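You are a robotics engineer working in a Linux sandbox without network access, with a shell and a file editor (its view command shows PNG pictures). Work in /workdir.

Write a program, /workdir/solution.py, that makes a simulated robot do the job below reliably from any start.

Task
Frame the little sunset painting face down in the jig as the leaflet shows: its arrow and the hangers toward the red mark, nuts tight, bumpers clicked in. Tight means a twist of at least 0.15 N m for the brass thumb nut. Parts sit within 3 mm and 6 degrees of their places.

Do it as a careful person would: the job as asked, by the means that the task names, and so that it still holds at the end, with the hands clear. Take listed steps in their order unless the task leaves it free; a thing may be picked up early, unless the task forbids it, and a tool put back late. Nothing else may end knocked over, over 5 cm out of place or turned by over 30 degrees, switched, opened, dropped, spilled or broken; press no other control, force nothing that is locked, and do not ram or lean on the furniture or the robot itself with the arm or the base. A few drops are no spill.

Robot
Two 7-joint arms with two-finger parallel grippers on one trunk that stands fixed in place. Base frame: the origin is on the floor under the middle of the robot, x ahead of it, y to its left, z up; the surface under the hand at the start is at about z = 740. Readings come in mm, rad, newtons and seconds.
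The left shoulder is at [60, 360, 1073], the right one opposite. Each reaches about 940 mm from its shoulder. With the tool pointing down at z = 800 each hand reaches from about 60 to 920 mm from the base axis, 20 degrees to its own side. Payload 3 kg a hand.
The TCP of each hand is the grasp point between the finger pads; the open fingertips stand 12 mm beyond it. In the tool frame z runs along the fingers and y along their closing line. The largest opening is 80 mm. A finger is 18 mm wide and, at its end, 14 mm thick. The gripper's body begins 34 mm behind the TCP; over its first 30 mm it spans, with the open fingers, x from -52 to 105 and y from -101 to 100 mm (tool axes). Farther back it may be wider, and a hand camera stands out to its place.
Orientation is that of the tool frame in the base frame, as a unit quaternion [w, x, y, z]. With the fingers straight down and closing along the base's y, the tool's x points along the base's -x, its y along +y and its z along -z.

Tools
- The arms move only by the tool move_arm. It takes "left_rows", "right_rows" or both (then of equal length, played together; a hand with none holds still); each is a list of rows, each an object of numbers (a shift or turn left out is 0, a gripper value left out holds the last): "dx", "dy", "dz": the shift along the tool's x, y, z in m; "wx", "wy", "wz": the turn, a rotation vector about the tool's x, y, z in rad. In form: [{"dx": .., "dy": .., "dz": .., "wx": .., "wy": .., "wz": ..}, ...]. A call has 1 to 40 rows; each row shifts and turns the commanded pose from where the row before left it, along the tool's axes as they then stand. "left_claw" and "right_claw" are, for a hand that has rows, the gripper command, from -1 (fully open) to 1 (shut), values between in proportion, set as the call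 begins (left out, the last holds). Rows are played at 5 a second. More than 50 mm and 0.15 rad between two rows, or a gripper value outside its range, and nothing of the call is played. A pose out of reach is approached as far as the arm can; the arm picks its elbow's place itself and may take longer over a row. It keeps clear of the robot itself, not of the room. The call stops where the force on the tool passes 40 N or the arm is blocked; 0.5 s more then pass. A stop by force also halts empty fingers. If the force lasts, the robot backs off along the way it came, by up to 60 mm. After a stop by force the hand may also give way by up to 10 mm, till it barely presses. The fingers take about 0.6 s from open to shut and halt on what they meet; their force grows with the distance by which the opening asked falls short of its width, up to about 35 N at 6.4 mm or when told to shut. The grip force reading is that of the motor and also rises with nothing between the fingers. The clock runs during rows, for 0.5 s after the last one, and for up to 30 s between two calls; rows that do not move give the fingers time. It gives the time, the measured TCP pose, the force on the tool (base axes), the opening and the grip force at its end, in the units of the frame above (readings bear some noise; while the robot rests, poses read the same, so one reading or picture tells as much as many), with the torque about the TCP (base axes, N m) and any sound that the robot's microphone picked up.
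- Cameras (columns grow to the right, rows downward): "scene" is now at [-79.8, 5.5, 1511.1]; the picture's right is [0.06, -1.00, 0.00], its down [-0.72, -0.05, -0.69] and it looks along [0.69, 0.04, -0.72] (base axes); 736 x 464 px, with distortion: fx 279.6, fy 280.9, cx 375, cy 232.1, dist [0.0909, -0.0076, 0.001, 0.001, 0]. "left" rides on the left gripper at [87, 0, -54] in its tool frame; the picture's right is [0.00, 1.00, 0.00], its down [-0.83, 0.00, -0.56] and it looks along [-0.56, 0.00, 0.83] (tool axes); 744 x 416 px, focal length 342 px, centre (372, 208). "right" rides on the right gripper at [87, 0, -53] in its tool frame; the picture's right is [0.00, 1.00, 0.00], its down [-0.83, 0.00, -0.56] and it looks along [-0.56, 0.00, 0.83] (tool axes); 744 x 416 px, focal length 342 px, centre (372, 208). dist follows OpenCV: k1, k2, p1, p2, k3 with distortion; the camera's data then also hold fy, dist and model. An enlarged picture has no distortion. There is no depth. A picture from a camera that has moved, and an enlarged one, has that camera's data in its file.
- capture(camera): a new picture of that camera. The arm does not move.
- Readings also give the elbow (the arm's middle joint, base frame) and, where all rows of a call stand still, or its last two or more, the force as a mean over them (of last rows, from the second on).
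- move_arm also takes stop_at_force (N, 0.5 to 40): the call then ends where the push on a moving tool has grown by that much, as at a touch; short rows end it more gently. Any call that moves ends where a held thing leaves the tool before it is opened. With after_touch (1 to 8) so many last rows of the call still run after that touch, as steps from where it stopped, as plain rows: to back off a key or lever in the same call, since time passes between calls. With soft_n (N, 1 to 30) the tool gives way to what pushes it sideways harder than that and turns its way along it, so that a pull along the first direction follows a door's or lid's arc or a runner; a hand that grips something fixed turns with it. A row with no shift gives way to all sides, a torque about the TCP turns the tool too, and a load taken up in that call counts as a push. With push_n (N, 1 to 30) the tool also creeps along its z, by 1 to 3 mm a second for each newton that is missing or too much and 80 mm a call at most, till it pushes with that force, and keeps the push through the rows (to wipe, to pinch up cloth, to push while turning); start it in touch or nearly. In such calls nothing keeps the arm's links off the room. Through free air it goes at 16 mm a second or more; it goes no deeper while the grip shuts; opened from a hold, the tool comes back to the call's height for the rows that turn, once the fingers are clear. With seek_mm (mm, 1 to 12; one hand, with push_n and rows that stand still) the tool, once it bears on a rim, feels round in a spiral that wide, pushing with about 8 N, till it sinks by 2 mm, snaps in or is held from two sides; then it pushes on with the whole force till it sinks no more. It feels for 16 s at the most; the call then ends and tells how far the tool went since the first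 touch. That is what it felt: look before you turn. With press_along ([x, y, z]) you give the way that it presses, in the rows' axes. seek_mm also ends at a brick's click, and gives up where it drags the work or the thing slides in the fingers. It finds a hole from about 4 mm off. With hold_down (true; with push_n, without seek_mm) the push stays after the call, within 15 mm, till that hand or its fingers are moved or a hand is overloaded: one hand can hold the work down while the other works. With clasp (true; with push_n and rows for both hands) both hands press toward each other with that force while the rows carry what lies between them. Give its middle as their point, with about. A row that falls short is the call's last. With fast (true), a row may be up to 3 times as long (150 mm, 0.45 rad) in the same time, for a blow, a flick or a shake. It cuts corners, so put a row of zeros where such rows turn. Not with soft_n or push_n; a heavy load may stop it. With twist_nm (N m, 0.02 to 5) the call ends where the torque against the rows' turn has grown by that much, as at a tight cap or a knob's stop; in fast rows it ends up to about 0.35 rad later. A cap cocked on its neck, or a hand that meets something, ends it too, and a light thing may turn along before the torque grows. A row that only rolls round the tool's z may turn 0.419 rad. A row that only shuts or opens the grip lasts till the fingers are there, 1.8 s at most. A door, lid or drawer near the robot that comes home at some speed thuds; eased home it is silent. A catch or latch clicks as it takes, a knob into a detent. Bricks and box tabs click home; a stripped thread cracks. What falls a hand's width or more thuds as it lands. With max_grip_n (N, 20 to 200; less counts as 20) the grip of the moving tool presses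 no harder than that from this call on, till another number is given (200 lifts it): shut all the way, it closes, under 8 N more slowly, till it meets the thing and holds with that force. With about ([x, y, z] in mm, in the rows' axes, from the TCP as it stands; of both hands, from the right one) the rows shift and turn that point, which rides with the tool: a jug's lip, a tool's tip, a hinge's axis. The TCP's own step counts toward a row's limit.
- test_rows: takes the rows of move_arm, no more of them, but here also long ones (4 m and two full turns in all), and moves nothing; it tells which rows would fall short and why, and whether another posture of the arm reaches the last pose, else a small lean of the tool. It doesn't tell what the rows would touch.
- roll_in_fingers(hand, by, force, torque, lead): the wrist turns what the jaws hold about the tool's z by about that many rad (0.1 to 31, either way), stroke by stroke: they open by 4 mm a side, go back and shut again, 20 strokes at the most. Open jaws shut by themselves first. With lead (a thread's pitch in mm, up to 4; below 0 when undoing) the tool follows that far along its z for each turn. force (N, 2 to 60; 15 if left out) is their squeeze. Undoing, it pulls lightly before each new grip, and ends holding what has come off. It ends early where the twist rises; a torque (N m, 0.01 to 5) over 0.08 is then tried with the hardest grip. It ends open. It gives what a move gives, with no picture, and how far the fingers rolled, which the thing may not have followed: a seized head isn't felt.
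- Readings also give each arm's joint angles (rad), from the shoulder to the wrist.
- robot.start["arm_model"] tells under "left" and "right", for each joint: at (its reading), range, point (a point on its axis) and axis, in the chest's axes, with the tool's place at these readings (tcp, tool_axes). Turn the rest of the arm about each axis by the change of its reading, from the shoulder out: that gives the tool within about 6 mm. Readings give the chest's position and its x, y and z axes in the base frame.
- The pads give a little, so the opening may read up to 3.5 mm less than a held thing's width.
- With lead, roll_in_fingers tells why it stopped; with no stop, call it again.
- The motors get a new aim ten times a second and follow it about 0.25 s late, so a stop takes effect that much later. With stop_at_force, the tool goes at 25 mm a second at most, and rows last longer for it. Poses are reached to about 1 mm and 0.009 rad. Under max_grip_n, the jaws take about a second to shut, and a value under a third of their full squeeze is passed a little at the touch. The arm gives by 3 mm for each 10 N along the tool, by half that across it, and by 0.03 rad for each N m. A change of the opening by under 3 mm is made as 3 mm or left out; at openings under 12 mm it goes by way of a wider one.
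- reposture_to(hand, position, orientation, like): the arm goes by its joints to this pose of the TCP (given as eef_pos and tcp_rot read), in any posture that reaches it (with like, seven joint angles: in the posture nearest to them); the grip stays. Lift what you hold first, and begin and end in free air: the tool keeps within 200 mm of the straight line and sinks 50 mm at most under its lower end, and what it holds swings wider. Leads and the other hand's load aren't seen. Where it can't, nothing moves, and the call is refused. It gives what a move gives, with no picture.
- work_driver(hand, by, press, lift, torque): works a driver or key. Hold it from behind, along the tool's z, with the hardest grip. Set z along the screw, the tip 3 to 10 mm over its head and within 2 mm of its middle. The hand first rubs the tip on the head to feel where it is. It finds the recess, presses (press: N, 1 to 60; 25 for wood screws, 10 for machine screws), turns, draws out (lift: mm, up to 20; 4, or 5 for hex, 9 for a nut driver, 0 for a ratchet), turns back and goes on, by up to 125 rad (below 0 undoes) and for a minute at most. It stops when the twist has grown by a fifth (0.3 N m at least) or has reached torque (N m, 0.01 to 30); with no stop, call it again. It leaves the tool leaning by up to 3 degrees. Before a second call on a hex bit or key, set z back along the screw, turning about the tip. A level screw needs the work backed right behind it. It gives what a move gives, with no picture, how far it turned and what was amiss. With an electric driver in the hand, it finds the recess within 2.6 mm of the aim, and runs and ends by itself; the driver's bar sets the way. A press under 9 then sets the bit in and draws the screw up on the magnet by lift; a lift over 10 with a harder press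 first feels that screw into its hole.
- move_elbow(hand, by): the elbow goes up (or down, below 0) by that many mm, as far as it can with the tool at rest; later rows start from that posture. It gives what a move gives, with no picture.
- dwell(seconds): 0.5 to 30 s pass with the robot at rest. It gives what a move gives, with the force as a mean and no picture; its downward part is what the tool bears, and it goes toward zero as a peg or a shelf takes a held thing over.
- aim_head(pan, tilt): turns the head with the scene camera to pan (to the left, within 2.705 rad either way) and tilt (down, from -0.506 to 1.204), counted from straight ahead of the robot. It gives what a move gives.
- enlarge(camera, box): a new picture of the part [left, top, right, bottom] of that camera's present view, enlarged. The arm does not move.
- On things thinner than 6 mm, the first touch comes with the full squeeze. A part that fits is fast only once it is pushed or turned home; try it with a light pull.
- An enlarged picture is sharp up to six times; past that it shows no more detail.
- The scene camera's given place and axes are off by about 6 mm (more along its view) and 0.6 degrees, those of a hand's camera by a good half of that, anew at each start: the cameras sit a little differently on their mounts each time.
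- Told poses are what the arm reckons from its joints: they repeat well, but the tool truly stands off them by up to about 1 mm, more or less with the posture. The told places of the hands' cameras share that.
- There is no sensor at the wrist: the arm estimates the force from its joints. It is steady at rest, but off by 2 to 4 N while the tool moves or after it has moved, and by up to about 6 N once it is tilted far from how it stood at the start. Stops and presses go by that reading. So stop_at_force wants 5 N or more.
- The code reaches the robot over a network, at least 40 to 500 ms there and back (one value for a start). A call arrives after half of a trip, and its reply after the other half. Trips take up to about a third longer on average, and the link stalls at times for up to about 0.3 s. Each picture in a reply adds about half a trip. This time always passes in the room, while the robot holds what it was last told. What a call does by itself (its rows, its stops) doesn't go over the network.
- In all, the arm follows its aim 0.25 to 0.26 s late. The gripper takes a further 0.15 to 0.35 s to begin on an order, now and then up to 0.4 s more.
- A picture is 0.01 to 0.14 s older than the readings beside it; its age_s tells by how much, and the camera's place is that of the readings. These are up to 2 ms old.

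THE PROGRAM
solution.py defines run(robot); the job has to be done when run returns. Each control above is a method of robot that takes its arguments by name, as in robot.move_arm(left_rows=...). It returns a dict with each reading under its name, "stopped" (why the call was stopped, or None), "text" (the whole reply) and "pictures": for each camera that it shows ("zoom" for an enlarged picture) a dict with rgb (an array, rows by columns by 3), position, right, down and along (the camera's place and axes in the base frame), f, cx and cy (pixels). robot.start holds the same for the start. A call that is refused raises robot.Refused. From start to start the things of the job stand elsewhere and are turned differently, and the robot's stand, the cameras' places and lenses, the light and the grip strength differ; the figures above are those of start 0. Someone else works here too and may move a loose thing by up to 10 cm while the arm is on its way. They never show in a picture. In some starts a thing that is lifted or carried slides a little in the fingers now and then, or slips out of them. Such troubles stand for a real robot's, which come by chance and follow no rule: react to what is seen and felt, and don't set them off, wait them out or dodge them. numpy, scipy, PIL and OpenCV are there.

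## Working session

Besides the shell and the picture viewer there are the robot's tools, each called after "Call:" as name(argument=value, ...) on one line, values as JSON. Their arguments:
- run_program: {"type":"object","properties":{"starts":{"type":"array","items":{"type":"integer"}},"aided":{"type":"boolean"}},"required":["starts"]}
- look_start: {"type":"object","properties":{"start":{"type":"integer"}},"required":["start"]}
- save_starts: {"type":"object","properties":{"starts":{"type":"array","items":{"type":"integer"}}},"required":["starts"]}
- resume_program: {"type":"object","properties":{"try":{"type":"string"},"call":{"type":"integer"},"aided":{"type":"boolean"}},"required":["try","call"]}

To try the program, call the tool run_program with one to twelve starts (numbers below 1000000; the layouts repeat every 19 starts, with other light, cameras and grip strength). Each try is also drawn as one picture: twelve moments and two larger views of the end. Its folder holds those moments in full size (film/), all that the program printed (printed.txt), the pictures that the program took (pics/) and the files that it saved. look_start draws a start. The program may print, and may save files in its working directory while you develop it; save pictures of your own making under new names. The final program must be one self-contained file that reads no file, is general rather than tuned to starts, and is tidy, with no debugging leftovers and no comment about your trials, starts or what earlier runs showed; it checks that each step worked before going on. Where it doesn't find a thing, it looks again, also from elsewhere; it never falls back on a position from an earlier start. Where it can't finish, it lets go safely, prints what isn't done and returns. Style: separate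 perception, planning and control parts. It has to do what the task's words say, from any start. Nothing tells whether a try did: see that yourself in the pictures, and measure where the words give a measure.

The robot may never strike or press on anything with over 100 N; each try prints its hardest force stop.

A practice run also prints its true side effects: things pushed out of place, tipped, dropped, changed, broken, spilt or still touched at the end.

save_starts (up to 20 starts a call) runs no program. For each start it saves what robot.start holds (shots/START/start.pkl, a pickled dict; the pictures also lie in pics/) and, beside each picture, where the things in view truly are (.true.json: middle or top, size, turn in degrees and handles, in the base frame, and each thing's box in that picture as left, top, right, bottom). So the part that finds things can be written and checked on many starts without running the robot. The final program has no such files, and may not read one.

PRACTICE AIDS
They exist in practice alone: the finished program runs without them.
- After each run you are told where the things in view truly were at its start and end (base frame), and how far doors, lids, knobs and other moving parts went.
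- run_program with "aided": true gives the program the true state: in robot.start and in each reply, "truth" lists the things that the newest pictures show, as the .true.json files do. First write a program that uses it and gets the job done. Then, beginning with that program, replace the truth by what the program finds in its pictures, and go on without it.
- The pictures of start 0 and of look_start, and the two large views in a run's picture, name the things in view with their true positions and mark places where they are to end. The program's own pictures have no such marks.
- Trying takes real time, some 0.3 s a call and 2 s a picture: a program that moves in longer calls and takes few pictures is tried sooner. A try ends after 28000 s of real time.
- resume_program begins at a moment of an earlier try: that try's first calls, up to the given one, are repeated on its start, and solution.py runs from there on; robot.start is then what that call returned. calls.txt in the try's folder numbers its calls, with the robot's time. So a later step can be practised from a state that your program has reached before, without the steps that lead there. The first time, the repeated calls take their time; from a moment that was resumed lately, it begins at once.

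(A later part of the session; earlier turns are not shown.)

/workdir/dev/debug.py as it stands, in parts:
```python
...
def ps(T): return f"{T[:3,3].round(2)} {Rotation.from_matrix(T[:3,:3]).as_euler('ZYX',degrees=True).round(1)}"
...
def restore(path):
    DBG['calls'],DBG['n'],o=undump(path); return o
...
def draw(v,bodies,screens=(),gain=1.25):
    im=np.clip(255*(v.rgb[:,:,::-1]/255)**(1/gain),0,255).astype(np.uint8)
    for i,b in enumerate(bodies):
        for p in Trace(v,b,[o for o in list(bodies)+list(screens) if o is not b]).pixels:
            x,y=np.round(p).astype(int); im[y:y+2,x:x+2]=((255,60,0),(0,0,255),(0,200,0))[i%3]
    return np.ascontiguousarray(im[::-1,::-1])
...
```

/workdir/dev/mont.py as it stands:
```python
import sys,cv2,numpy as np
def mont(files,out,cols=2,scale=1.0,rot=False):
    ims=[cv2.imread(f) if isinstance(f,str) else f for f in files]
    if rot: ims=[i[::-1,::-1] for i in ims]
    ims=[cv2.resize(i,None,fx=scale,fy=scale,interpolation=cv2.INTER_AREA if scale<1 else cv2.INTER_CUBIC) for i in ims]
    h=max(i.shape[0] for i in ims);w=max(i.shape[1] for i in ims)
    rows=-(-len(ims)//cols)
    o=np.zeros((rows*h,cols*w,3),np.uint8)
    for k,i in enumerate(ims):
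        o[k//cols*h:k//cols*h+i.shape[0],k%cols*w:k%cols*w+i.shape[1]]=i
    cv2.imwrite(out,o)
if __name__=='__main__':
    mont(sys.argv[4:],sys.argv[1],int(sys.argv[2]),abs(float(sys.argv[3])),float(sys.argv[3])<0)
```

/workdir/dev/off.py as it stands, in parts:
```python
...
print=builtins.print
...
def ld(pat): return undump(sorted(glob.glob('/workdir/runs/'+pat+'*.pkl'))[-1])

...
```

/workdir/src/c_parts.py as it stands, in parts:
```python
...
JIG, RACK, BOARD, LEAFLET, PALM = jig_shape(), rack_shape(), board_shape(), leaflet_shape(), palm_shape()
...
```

```bash
cd /workdir && cat src/h_plan.py
```

```text
# =============================================================================
# Planning: how to take hold of a part, and where to put it down.
# =============================================================================

@dataclass(eq=False)
class Grip:
    """The tool's pose in a part's frame, and the width of the part between the pads."""
    tool: np.ndarray
    width: float
    cost: float = 0.0


@dataclass(eq=False)
class Plan:
    """Which arm takes a part and how, and where it goes. Without a place, it is only put down elsewhere."""
    part: Part
    arm: object
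    grip: Grip
    opening: float
    place: tuple = None
    goal: np.ndarray = None


@dataclass(eq=False)
class Drag:
    """Which arm draws a part along the ground, from which pose of the tool, and which way. With no opening
    the shut fingertips rest on the part. Otherwise they come down beside it, and pinch it as it lies."""
    part: Part
    arm: object
    tool: np.ndarray
    opening: float
    way: np.ndarray


def leaning(yaw, lean):
    """The tool pointing down, but leaning so that its camera rises."""
    return turn(Z, yaw) @ turn(Y, lean) @ DOWN


def grips_from_above(tip, yaws, width, cost=0.0):
    """Grips with the middle of the fingertips at a point of the part."""
    return [Grip(shift(*tip) @ shift(z=6 * abs(math.sin(math.radians(lean)))) @ leaning(yaw, lean)
                 @ shift(z=-FINGER_TIP), width, cost + abs(lean) / 15)
            for yaw in yaws for lean in (0, -12, 12, -24, 24)]


# The grips with which a part can be built in.
GRIPS = {
    **{bar: [grip for x in (0, -30, 30, -55, 55) if abs(x) < bar.high[0] - 55
             for grip in grips_from_above((x, BAR_WIDTH / 2, 7), (0, 180), BAR_WIDTH, abs(x) / 20)] for bar in BARS},
    PEG: grips_from_above((0, 0, -0.5), (0, 180), 10.5) + grips_from_above((0, 0, -0.5), (90, 270), 22, 3),
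    CLIP: grips_from_above((2, 0, 0), (0, 180), 14) + grips_from_above((2, 0, 1), (0, 180), 14, 2),
    NUT: grips_from_above((0, 0, 3), range(0, 360, 30), 21.8),
    PAINTING: grips_from_above((0, 0, 6.5), (0, 180), CROSSBAR),
    BUMPER: grips_from_above((0, 0, 1), range(0, 360, 30), 14),
}
# The lines along which the fingers can close on a part: a point, the direction, the width and a cost.
HANDLES = {
    **{bar: [((x, BAR_WIDTH / 2, 13), Y, BAR_WIDTH, abs(x) / 20) for x in (0, -30, 30, -50, 50)] for bar in BARS},
    PEG: [((0, 0, 0), X, 22, 0), ((0, 0, 0), Y, 10.5, 0.5), ((0, 0, 0), Z, 13, 0)],
    CLIP: [((x, 0, 2.85), Y, 14, abs(x - 2) / 15) for x in (2, 17, -9)]
          + [((4.3, 0, 2.85), X, 42, 0.5), ((6, 0, 2.85), Z, 5.7, 1)],
    NUT: [((0, 0, 5.5), Z, 11, 2)],
    BUMPER: [((0, 0, 0), Z, 17, 1)],
}
LEANS = (0, -7, 7, -14, 14, -24, 24, 36, 46)
LEAN_LIMITS = (-32, 46)  # beyond these the camera or the hand's body meets the table


def handles(part):
    found = list(HANDLES.get(part.shape, ()))
    if part.shape in BARS and not upright(part):
        found += [((0, STUD_INSET, STUD_TOP - back), X, STUD_WIDTH, 2 - back / 4) for back in (8, 5, 3, 1)]
    if part.shape in ROUND:
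        up = part.pose[2, :3]
        yaws = range(0, 180, 30) if abs(up[2]) > 0.97 else [heading(up) + 90]
        middle = (0, 0, 7.1 if part.shape is NUT else 0)
        found += [(middle, turn(Z, yaw)[:3, 0], 2 * part.shape.high[0], 0) for yaw in yaws]
    return found


def lowest(shape, pose):
    return carry(pose, shape.corners)[:, 2].min()


def loose_grips(part):
    """The grips with which a part can be lifted as it lies."""
    grips = []
    for point, axis, width, cost in handles(part):
        point, line = carry(part.pose, point), part.pose[:3, :3] @ axis
        highest = point[2] + (1.5 if part.shape is PEG else -1)
        if abs(line[2]) < 0.2:
            highest, line = highest - abs(line[2]) * width / 2, unit(line * (1, 1, 0))
        for y, lean in itertools.product((line, -line) if abs(line[2]) < 0.35 else (), LEANS):
            z = unit(y * y[2] - Z)
            tool = from_axes(np.cross(y, z), y, z, point) @ turn(Y, lean) @ shift(z=-3)
            tips = lowest(finger_shape(round(width + 7)), tool)
            least = max(0.0, lowest(part.shape, part.pose) + 1.3 + abs(lean) / 30 - tips)
            grips += [Grip(inverse(part.pose) @ raised(tool, least + more), width, cost + abs(lean) / 25 + more / 3)
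                      for more in np.arange(0, 8, 1.5) if tips + least + more < highest + 1.5 * (more == 0)]
    return grips


def opening_for(world, part, grip):
    """How far the fingers can be open on their way down to a grip, or None if they cannot get there."""
    but = [] if grip.width == STUD_WIDTH else [part]
    for spare in (12, 7):
        if world.admits(part.pose @ grip.tool, grip.width + spare, *but):
            return grip.width + spare
    return None


def habit(arm, tools):
    """A cost that keeps a new plan near the one that an arm is following, and off those that went wrong."""
    return np.array([0.3 * min(1.0, angle_apart(tool, arm.pose) / 20) + 0.3 * arm.parked
                     + sum(distance(tool, bad) < 12 and angle_apart(tool, bad) < 18 for bad in arm.mishaps)
                     for tool in tools])


def upright(part):
    """Whether a part stands as it is built in, but for its heading."""
    _, lack, angle = stance(part)
    return lack == 0 and angle < 15


def plan_direct(world, arms, part, places):
    """A grip with which one arm can both take a part and build it in at one of the places."""
    if not upright(part):
        return None
    if part.pose[2, 2] < 0:
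        part.pose = part.pose @ turn(X, 180)
    spins = range(0, 360, 30) if part.shape in ROUND else (0, 180) if part.shape is PEG else (0,)
    ends = [(place, world.goal(place) @ turn(Z, spin)) for place in places for spin in spins]
    grips = GRIPS[part.shape]
    picks = np.array([part.pose @ grip.tool for grip in grips])
    costs = []
    for arm in arms:
        pick = arm.chain.solve(picks)[1] + [grip.cost for grip in grips] + habit(arm, picks)
        seat = arm.chain.solve([goal @ grip.tool for grip in grips for _, goal in ends])[1]
        costs.append(pick[:, None] + 2 * seat.reshape(len(grips), -1))
    costs, openings = np.array(costs), {}
    for a, g, e in zip(*np.unravel_index(np.argsort(costs, axis=None), costs.shape)):
        if costs[a, g, e] > 12:
            break
        if g not in openings:
            openings[g] = opening_for(world, part, grips[g])
        if openings[g] and world.admits(raised(ends[e][1] @ grips[g].tool, 8), grips[g].width + 8, part):
            return Plan(part, arms[a], grips[g], openings[g], *ends[e])
    return None


def rests(shape, grip):
    """The ways to put down a part in a grip: the quarter turns that it then lacks,
    the tool's lean, and the angle by which the part has to settle by itself."""
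    for up, lack in stances(shape, np.cross(grip.tool[:3, 1], Z)):
        x, y, z = up @ grip.tool[:3, :3]
        needed = math.degrees(math.atan2(x, -z))
        lean = float(np.clip(needed, *LEAN_LIMITS))
        if abs(y) < 0.25 and abs(needed - lean) < (40 if shape in BARS else 15):
            yield lack, lean, abs(needed - lean)


def pick_options(world, arms, part):
    """The ways to lift a part and put it down again, the best first: the quarter turns
    that it then lacks, a plan without a goal, and the tool's lean at the end."""
    grips, options, openings = loose_grips(part), [], {}
    picks = [part.pose @ grip.tool for grip in grips]
    for arm in arms if grips else ():
        for grip, strain in zip(grips, arm.chain.solve(picks)[1] + habit(arm, picks)):
            options += [(20 * lack + settling / 4 + abs(lean) / 40 + grip.cost + strain, lack, arm, grip, lean)
                        for lack, lean, settling in rests(part.shape, grip) if strain < 9]
    for _, lack, arm, grip, lean in sorted(options, key=lambda option: option[0]):
        if grip not in openings:
            openings[grip] = opening_for(world, part, grip)
        if openings[grip]:
            yield lack, Plan(part, arm, grip, openings[grip]), lean


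def landings(world, plan, lean, spots):
    """The poses in which a plan's arm can let its part go at the spots, the best first.
    spots are pairs of a point and a cost."""
    part, grip = plan.part, plan.grip
    goal = set_down(part.shape, leaning(0, lean) @ inverse(grip.tool), (0, 0, 0.3)).pose
    goal = raised(goal, max(0.0, 1.3 - lowest(finger_shape(round(grip.width)), goal @ grip.tool)))
    goals = [shift(*point) @ turn(Z, yaw) @ goal for point, _ in spots for yaw in range(0, 360, 30)]
    if goals:
        costs = plan.arm.chain.solve(np.array(goals) @ grip.tool)[1] + np.repeat([cost for _, cost in spots], 12)
        for k in np.argsort(costs):
            if (costs[k] < 14 and world.admits(goals[k] @ grip.tool, grip.width + 14, part)
                    and world.clearance(Body(part.shape, raised(goals[k], 8)), part) > 6):
                yield goals[k], spots[k // 12][0]


def rated_spots(world, part, takers):
    """The free spots, each with a cost that is low if it is roomy, near and easy for one of the takers."""
    spots = world.free_spots(part, hook_room(world))
    if not spots:
        return []
    tools = [shift(*point + 15 * Z) @ leaning(yaw, 0) for point, _ in spots for yaw in (-60, 0, 60)]
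    strains = np.min([arm.chain.solve(tools)[1].reshape(-1, 3).min(1) for arm in takers], axis=0)
    return [(point, min(strain, 6) + max(0, 55 - room) / 12 + np.linalg.norm(point - part.middle) / 400)
            for (point, room), strain in zip(spots, strains)]


@contextlib.contextmanager
def supposing(part, pose):
    """Lets the planning try out a part at another pose."""
    before, part.pose = part.pose, pose
    try:
        yield
    finally:
        part.pose = before


def plan_shift(world, arms, part, places=None):
    """A way to put a part down at a free spot, as nearly upright as can be. If it is
    due at one of the places, it has to be a step nearer to that from there."""
    def leads_on(goal, ground, lack):
        with supposing(part, laid_flat(Body(part.shape, goal), ground).pose):
            if lack:
                return next(pick_options(world, arms, part), (lack,))[0] < lack
            return plan_direct(world, arms, part, places) is not None

    seats = [world.goal(place) @ shift(z=15) @ leaning(yaw, 0) for place in places or () for yaw in range(0, 360, 90)]
    takers = [arm for arm in arms if seats and arm.chain.solve(seats)[1].min() < 4] or arms
    spots, tried = rated_spots(world, part, takers), collections.Counter()
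    for lack, plan, lean in pick_options(world, arms, part):
        tried[plan.arm, lack] += 1
        if tried[plan.arm, lack] <= 2:
            for goal, point in itertools.islice(landings(world, plan, lean, spots), 12):
                if not places or leads_on(goal, point[2], lack):
                    plan.goal = goal
                    return plan
    return None


def plan_room(world, arms, part):
    """A move that takes away a neighbour that keeps the fingers from a part."""
    gaps = {other: part.clearance(other, 60) for other in world.loose
            if other is not part and other.certain and other.shape in HANDLES}
    for other in sorted((other for other in gaps if gaps[other] < 60), key=gaps.get):
        with supposing(other, raised(other.pose, -200)):
            helps = any(pick_options(world, arms, part))
        plan = helps and plan_shift(world, arms, other)
        if plan:
            return plan
    return None


def tips_at(point, attitude):
    """The tool's pose with the lowest edges of the fingertips at a point."""
    corners = carry(attitude, finger_shape(0).corners)
    return shift(*point - corners[corners[:, 2] < corners[:, 2].min() + 0.01].mean(0)) @ attitude


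def touches(world, arms, part):
    """The arms, poses and openings with which the fingertips can rest on a part or straddle it, the best first."""
    options = []
    spots = [part.middle] + [carry(part.pose, (x, 0, 2.85)) for x in (-8, 16) if part.shape is CLIP]
    for yaw, lean, aside, spot in itertools.product(range(0, 360, 30), (0, -7, 7, -14, 14, -24, 24), (0, -9, 9), spots):
        top = np.r_[spot[:2], ground_under(spot + 30 * Z, [part], world.table)]
        cost = 2 * (part.shape in ROUND) + abs(lean) / 15 + abs(aside) / 6 + np.linalg.norm(spot - part.middle) / 10
        options.append((cost, tips_at(top, leaning(yaw, lean)) @ shift(y=aside), 0))
    foot = np.r_[part.middle[:2], ground_under(part.middle, world.bodies(part), world.table)]
    for yaw, lean in itertools.product(range(0, 360, 10), LEANS):
        tool = tips_at(foot + 1.8 * Z, leaning(yaw, lean))
        width = 2 * np.abs(carry(inverse(tool), part.corners)[:, 1]).max()
        options.append((1 + abs(lean) / 40 + width / 25, tool, width + 10))
    tools = [tool for _, tool, _ in options]
    strains = {arm: arm.chain.solve(tools)[1] + habit(arm, tools) for arm in arms}
    rated = [(cost + strain, arm, tool, opening) for arm in arms
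             for (cost, tool, opening), strain in zip(options, strains[arm]) if strain < 9]
    for _, arm, tool, opening in sorted(rated, key=lambda option: option[0]):
        fingers = Body(finger_shape(round(opening)), tool)
        if fingers.clearance(part) > -2 and world.admits(raised(tool, -1), opening, part):
            yield arm, tool, opening


def drag_ways(world, arms, part, pinched):
    """The ways along which a part can slide into the open: first those that end where it can be gripped."""
    others = [body for body in world.bodies(part) if body.clearance(part, 140) < 140]
    ground = ground_under(part.middle, others, world.table)
    walls = [Solid(np.vstack([corners, corners - 100 * Z])) for body in others for solid in body.shape.solids
             for corners in [carry(body.pose, solid.corners)] if corners[:, 2].max() > ground + 2]
    feelers, turns, options = carry(part.pose, part.shape.feelers), range(0, 360, 15), []
    if part.shape in ROUND and stance(part)[1] == 1 and not pinched:
        turns = heading(part.pose[:3, 2]) + np.array([-15, 0, 15, 165, 180, 195])
    for degrees, length in itertools.product(turns, (20, 35, 55, 80, 110)):
        way = length * turn(Z, degrees)[:3, 0]
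        end = part.middle + way
        gaps = [min([24] + [wall.gap(feelers + k * way).min() for wall in walls])
                for k in np.linspace(0, 1, length // 5)]
        level = np.ptp([ground, *ground_under(end + ring(circle(part.shape.radius), 0), others, world.table)]) < 2
        if min(gaps) >= min(gaps[0], 2) - 0.5 and level and world.top.gap(end[None])[0] < 0:
            stretch = min(np.linalg.norm((end - arm.chain.points[0])[:2]) for arm in arms)
            options.append((length / 8 - gaps[-1] + max(0, stretch - 740), way))
    ways = [way for _, way in sorted(options, key=lambda option: option[0])[:20]]
    for way in ways:
        with supposing(part, laid_flat(Body(part.shape, shift(*way) @ part.pose), ground).pose):
            good = any(pick_options(world, arms, part))
        if good:
            yield way
    yield from ways


def plan_drag(world, arms, part):
    """A way to draw a small part into the open."""
    holds = collections.defaultdict(list)
    for arm, tool, opening in itertools.islice(touches(world, arms, part), 30) if part.shape in LIES else ():
        holds[opening > 0].append((arm, tool, opening))
    for pinched in holds:
        for way in drag_ways(world, arms, part, pinched):
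            for arm, tool, opening in holds[pinched]:
                path = [shift(*way * k - Z) @ tool for k in (0.25, 0.5, 0.75, 1)]
                if (all(world.admits(pose, opening, part, heights=(0, 25)) for pose in path)
                        and arm.chain.solve(path)[1].max() < 9):
                    return Drag(part, arm, tool, opening, way)
    return None


def plan_for(world, arms, parts, places=None):
    """The next move that brings one of the parts to one of the places, or nearer to it.
    Without places, the move that gets it out of the way."""
    parts = sorted(parts, key=lambda part: (part.failures, part.middle[1]))
    plans = itertools.chain((plan_direct(world, arms, part, places) for part in parts if places),
                            (plan_shift(world, arms, part, places) for part in parts),
                            (plan_room(world, arms, part) for part in parts),
                            (plan_drag(world, arms, part) for part in parts))
    plan = next(filter(None, plans), None)
    if plan is None:
        parts[0].failures += 1
        raise Setback(f"neither hand gets at the {NAMES[parts[0].shape]}", parts[0].middle)
    return plan


def plan_upright(world, arms, point, opening, *but):
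    """The arm and the pose with which the tool stands upright at a point most easily."""
    tools = [shift(*point) @ leaning(yaw, 0) for yaw in range(0, 360, 30)]
    options = [(cost, arm, tool) for arm in arms
               for cost, tool in zip(arm.chain.solve(tools)[1] + habit(arm, tools), tools) if np.isfinite(cost)]
    for _, arm, tool in sorted(options, key=lambda option: option[0]):
        if world.admits(raised(tool, 3), opening, *but):
            return arm, tool
    raise Setback("neither hand gets at the frame", point)


def sight(target, span, yaw, lean):
    """The tool's pose from which its camera looks at a target, leaning from the vertical."""
    camera = leaning(yaw, angle_between(CAMERA[:3, 2], Z) - lean) @ CAMERA
    return placed(camera, target) @ shift(z=-span) @ inverse(CAMERA)


def plan_sight(world, arms, target, span, ways):
    """The arm and pose that look at a target most easily. ways are triples of yaw, lean and cost."""
    tools = [sight(target, span, yaw, lean) for yaw, lean, _ in ways]
    options = []
    for arm in arms:
        joints, strain = arm.chain.solve(tools)
        costs = strain + [cost for *_, cost in ways] + 0.1 * np.abs(joints - arm.joints).max(1)
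        options += [(cost, arm, tool) for cost, tool in zip(costs, tools) if np.isfinite(cost)]
    for _, arm, tool in sorted(options, key=lambda option: option[0]):
        if world is None or world.clearance(Body(PALM, tool), beyond=30) >= 30:
            return arm, tool
    return None, None


def from_above(yaw):
    return [(yaw, lean, (lean / 15) ** 2) for lean in range(-30, 31, 10)]


def slanting(yaw, lean):
    return [(yaw + turned, lean + more, abs(turned) / 20 + more / 10)
            for turned in (-20, 0, 20) for more in (0, 10, 20)]


# The painting lies face up on its rack. One hand hooks a finger under its end, tips it up,
# grips it and holds it out. The other takes it by the crossbar on its back.

def pitched(pitch):
    """The tool pointing along x and pitched down, with one finger above the other."""
    along, _, up = turn(Y, pitch)[:3, :3].T
    return from_axes(np.cross(up, along), up, along)


def hook_path(painting, aside):
    """The tool's poses that put the lower finger under the painting's right end, and tip it up."""
    inward = painting.pose[:3, 1] * np.sign(painting.pose[1, 1])
    edge = (shift(*painting.pose[:3, 3] - PAINTING_THICKNESS * Z) @ turn(Z, heading(inward))
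            @ shift(-PAINTING_HALF[1], aside))
    pivot, depth, steep, flat = PAINTING_HALF[1] + 46.7, 10.0, 48.0, 26.0

    def tool(tilt, pitch, below=0.0, back=0.0):
        prop = carry(shift(pivot) @ turn(Y, tilt), (depth - back - pivot, 0, -below))
        return edge @ shift(*prop) @ pitched(pitch) @ shift(0, 40, 6.5)

    return ([tool(0, steep, -22, 50), tool(0, steep, 3, depth + 4), tool(0, steep, 3)]
            + [tool(11 * k, steep + (flat - steep) * k) for k in np.linspace(0, 1, 5)])


def hook_bodies(painting, aside):
    return [Body(shape, tool) for tool in hook_path(painting, aside) for shape in (finger_shape(80), PALM)]


def hook_room(world):
    """The space that is to be kept free for taking the painting off its rack."""
    return [body for part in world.loose if part.shape is PAINTING and not upright(part)
            for body in hook_bodies(part, 0)]


def plan_hook(world, arms, painting):
    """The arm that hooks the painting, how far aside from the middle of its end, and the parts in the way."""
    options = []
    for arm, aside in itertools.product(arms, (0, -15, 15, -30, 30)):
        strain = arm.chain.solve(hook_path(painting, aside))[1].max()
        touched = [other for other in world.bodies(painting) if np.isfinite(strain)
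                   and min(body.clearance(other, 5) for body in hook_bodies(painting, aside)) < 3]
        if np.isfinite(strain) and all(other in world.loose for other in touched):
            options.append((strain + abs(aside) / 15 + 4 * len(touched), arm, aside, touched))
    return min(options, key=lambda option: option[0])[1:] if options else None


def plan_handover(world, giver, taker):
    """Where one arm holds the painting out, and the grip with which the other takes it."""
    tools = np.array([shift(x, 0, world.table + 280) @ turn(Z, yaw) @ pitched(pitch) @ turn(Z, 180)
                      for x in (500, 600, 700) for yaw in (-30, 0, 30, 45, 60) for pitch in (30, 45)])
    joints, strain = giver.chain.solve(tools)
    strain = strain + 0.5 * np.abs(joints - giver.joints).max(1)
    options = []
    for grip in GRIPS[PAINTING]:
        seat = taker.chain.solve([world.goal(("painting", 0)) @ grip.tool])[1][0]
        costs = strain + grip.cost + 2 * seat + np.maximum(
            *(taker.chain.solve(tools @ giver.load.pose @ grip.tool @ shift(z=-back))[1] for back in (0, 100)))
        options.append((costs.min(), tools[costs.argmin()], grip))
    return min(options, key=lambda option: option[0])[1:]
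```

View /tmp/a.png

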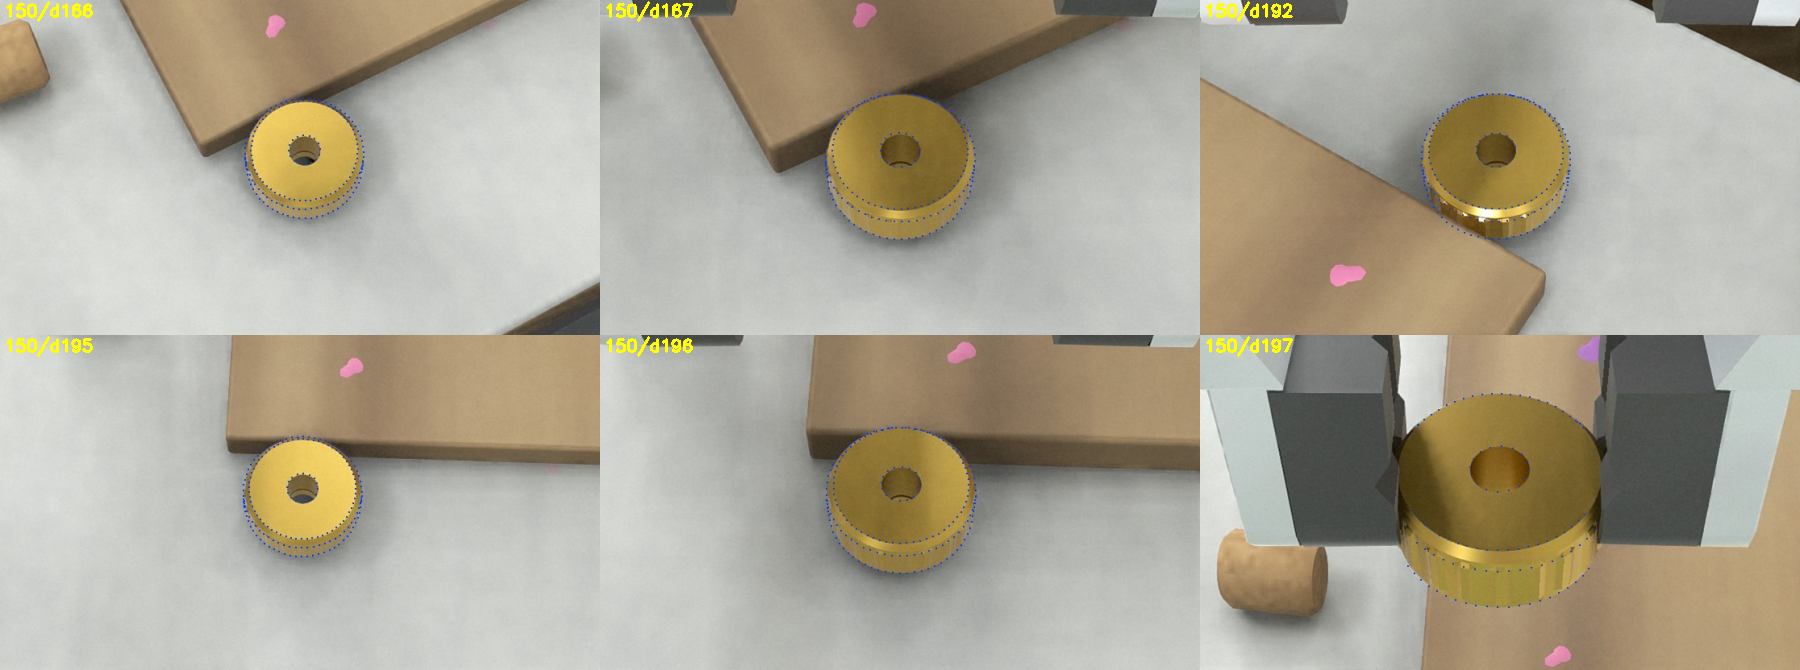

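```bash
cd /workdir && cat src/g_world.py; grep -n "BOARD" src/*.py; sed -n '/^def find_board/,/^def /p' src/e_detect.py
```

```text
# =============================================================================
# Planning: what is where, and where it belongs.
# =============================================================================

# The leaflet's steps. Sides count counter-clockwise from the red mark, and a corner follows its side.
STEPS = [(HANGER_BAR, [("bar", 0)]), (DRILLED_BAR, [("bar", 2)]), (SHORT_BAR, [("bar", 1), ("bar", 3)])] + [
    (shape, [(NAMES[shape], k) for k in range(KIT[shape])]) for shape in (PEG, PAINTING, CLIP, NUT, BUMPER)]
MITRE_EASE = 0.6  # how far each bar is set outward, so that the mitres have some room
PROUD = {PEG: 9.0, NUT: 9.0, BUMPER: 6.0}  # how high these may stand before they are pressed home or tightened


class Setback(Exception):
    """Something did not go as planned. Things may lie otherwise than thought round the point."""

    def __init__(self, message, point=None):
        super().__init__(message)
        self.point = point


@dataclass(eq=False)
class Part(Body):
    """A loose part with the views that showed it, and how well they did."""
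    support: float = 1.0
    views: list = field(default_factory=list)
    failures: int = 0
    doubts: int = 0

    @property
    def certain(self):
        return self.support > 0.55


def pocket_between(first, second):
    """A peg's pose in the pocket of two bars."""
    inset = POCKET_INSET / math.sqrt(2)
    a, b = (carry(bar.pose, (sign * (bar.shape.high[0] - inset), inset, BAR_HEIGHT - PEG.high[2]))
            for bar, sign in ((first, 1), (second, -1)))
    return shift(*(a + b) / 2) @ turn(Z, heading(first.pose[:3, 0] + second.pose[:3, 0]))


class World:
    """What is known of the table and the things on it."""

    def __init__(self, jig):
        self.jig = jig
        self.fixtures = [jig]        # things that are to stay where they are
        self.loose = []              # parts that are not built in
        self.built = {}              # parts that are, by their place
        self.fast = set()            # the places whose part is pressed home or tight
        self.span_table()

    @property
    def table(self):
        return self.jig.pose[2, 3] - JIG_THICKNESS

    def bodies(self, *but):
        every = self.fixtures + list(self.built.values()) + [part for part in self.loose if part.certain]
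        return [body for body in every if body not in but]

    def screens(self, *but):
        return screening(self.bodies(*but))

    def missing(self, shape):
        return KIT.get(shape, 1) - sum(body.shape is shape for body in self.bodies())

    def clearance(self, body, *but, beyond=12.0):
        gaps = [body.clearance(other, beyond) for other in self.bodies(*but)]
        return min(body.corners[:, 2].min() - self.table, beyond, *gaps)

    def admits(self, tool, opening, *but, heights=(0, 10, 25, 50)):
        """Whether the hand can come down to a pose without touching anything."""
        return all(self.clearance(Body(shape, raised(tool, height)), *but, beyond=gap + 1) > gap
                   for height in heights for shape, gap in ((finger_shape(round(opening)), 0.6), (PALM, 3.0)))

    def step(self):
        """The kind of part that is due and the places that lack one, or None when all are built in."""
        for shape, places in STEPS:
            lacking = [place for place in places if place not in self.built]
            if lacking:
                return shape, lacking
        return None

    def hosts(self, place):
        """The bars that take up the part of a place."""
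        kind, k = place
        sides = {"bar": (), "peg": (k, k + 1), "painting": range(4), "bumper": (2,)}.get(kind, (k,))
        return [self.built["bar", side % 4] for side in sides]

    def goal(self, place):
        """The pose of the part that belongs in a place."""
        (kind, k), hosts = place, self.hosts(place)
        if kind == "bar":
            return self.jig.pose @ turn(Z, 90 * k) @ shift(FRAME_HALF[k % 2] + MITRE_EASE) @ turn(Z, 90)
        if kind == "peg":
            return pocket_between(*hosts)
        if kind == "painting":
            along = sum((bar.pose @ turn(Z, -90 * side - 90))[:3, 0] for side, bar in enumerate(hosts))
            pose = placed(turn(Z, heading(along)), self.jig.pose[:3, 3])
            middles = carry(inverse(pose), [bar.pose[:3, 3] for bar in hosts])
            return pose @ shift(middles[::2, 0].mean(), middles[1::2, 1].mean(), LIP_HEIGHT)
        top = hosts[0].pose @ shift(0, STUD_INSET, BAR_HEIGHT)
        if kind == "bumper":
            return top @ shift((1 - 2 * k) * HOLE_OFFSET, 0, BUMPER.high[2] - HOLE_DEPTH)
        return top @ shift(z=CLIP.high[2] if kind == "nut" else 0) @ turn(Z, 90)

    def sits(self, body, place):
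        """Whether a body is in a place, though perhaps not yet all the way down."""
        goal = self.goal(place)
        pose = alike(body, goal)
        x, y, z = (inverse(goal) @ pose)[:3, 3]
        return math.hypot(x, y) < 2.5 and -3 < z < PROUD.get(body.shape, 3) and angle_apart(pose, goal) < 5

    def about_jig(self, point):
        """Whether a point is within the work place that has the jig in its middle."""
        return np.all(np.abs(carry(inverse(self.jig.pose), point)[:2] - (10, 30)) < (250, 580))

    def span_table(self):
        """Takes note that the table spans all the things on it. Its edges run like those of the jig."""
        corners = carry(inverse(self.jig.pose), np.vstack([body.corners for body in self.bodies()]))
        feet = corners[corners[:, 2] < 10]
        self.top = Solid(carry(self.jig.pose, box_corners(*zip(feet.min(0)[:2], feet.max(0)[:2]), (-100, 100))))

    def strays(self):
        """The small parts that lie where the frame is being built."""
        return [part for part in self.loose if part.certain and part.shape in LIES and np.any(
            np.all(np.abs(carry(inverse(self.jig.pose), part.corners)[:, :2]) < FRAME_HALF + 4, axis=1))]

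    def free_spots(self, part, avoided=()):
        """Places on the table and the board with room for a part: pairs of a point and the room round it."""
        cell, low = 4.0, self.top.corners[:, :2].min(0) - 20
        size = np.ceil((self.top.corners[:, :2].max(0) + 20 - low) / cell).astype(int)
        surfaces = [(self.top.corners, self.table)]
        surfaces += [(body.corners, self.table + 8) for body in self.fixtures if body.shape is BOARD]
        solids = [carry(body.pose, solid.corners)
                  for body in (*self.bodies(part), *avoided) for solid in body.shape.solids]
        spots = []
        for outline, height in surfaces:
            mask = np.zeros(size[::-1], np.uint8)
            for points, value in [(outline, 1)] + [(each, 0) for each in solids if each[:, 2].max() > height + 3]:
                cv2.fillConvexPoly(mask, cv2.convexHull(np.round((points[:, :2] - low) / cell).astype(np.int32)), value)
            room = cv2.distanceTransform(mask, cv2.DIST_L2, 5) * cell
            while room.max() > min(part.shape.radius, 45) + 9:
                row, column = np.unravel_index(room.argmax(), room.shape)
                spots.append((np.r_[low + cell * np.array([column, row]), height], float(room.max())))
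                cv2.circle(room, (int(column), int(row)), round(45 / cell), 0, -1)
        return spots


src/c_parts.py:171:JIG, RACK, BOARD, LEAFLET, PALM = jig_shape(), rack_shape(), board_shape(), leaflet_shape(), palm_shape()
src/c_parts.py:180:         NUT: "nut", BUMPER: "bumper", PAINTING: "painting", RACK: "rack", BOARD: "board", JIG: "jig",
src/e_detect.py:142:    for widest, height, flats in ((70, 10, (JIG, BOARD)), (130, 10, (JIG, BOARD)), (90, 25, ())):
src/e_detect.py:215:        guesses = [set_down(BOARD, pose @ turn(Z, flip + yaw), (*pose[:2, 3], table))
src/e_detect.py:272:    return [body for body in bodies if body.shape not in (JIG, BOARD, LEAFLET)]
src/g_world.py:133:        surfaces += [(body.corners, self.table + 8) for body in self.fixtures if body.shape is BOARD]
src/k_look.py:50:    for shape in (PAINTING, BOARD):
src/k_look.py:70:    if world.missing(BOARD):
def find_board(views, table, screens):
    """The wooden board on which some of the parts lie."""
    def wooden(red, green, blue):
        return (red > 1.15 * green) & (green > 1.25 * blue)

    for view, pose, _ in patches(views, wooden, table + 8, (120, 200), (200, 300), screens):
        guesses = [set_down(BOARD, pose @ turn(Z, flip + yaw), (*pose[:2, 3], table))
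                   for flip in (0, 180) for yaw in range(-8, 9)]
        match = locate(view, views, guesses, 30, screens)
        if match.support > 0.4:
            return match.body
    return None


def find_leaflet(view, jig):
```

```bash
cd /workdir && cat > /tmp/t1.py <<'E'
exec(open('/workdir/dev/off.py').read())
crew=restore('/workdir/runs/051_start150/ck_sb1.pkl'); w=crew.world
b=[f for f in w.fixtures if f.shape is BOARD][0]; print(ps(b.pose), b.shape.low,b.shape.high,w.table)
ims=[]
for n in (166,167,192,195):
    v,bodies=ld(f'051_start150/d{n}'); ims.append(cv2.resize(draw(v,[*bodies,b]),(744,416)))
cv2.imwrite('/tmp/a.png',np.vstack([np.hstack(ims[:2]),np.hstack(ims[2:])]))
E
python3 /tmp/t1.py
```

```text
[ 502.02 -105.62  740.95] [-0. -0. -0.] [ -75. -125.    0.] [ 75. 125.  16.] 740.2415473599751
```

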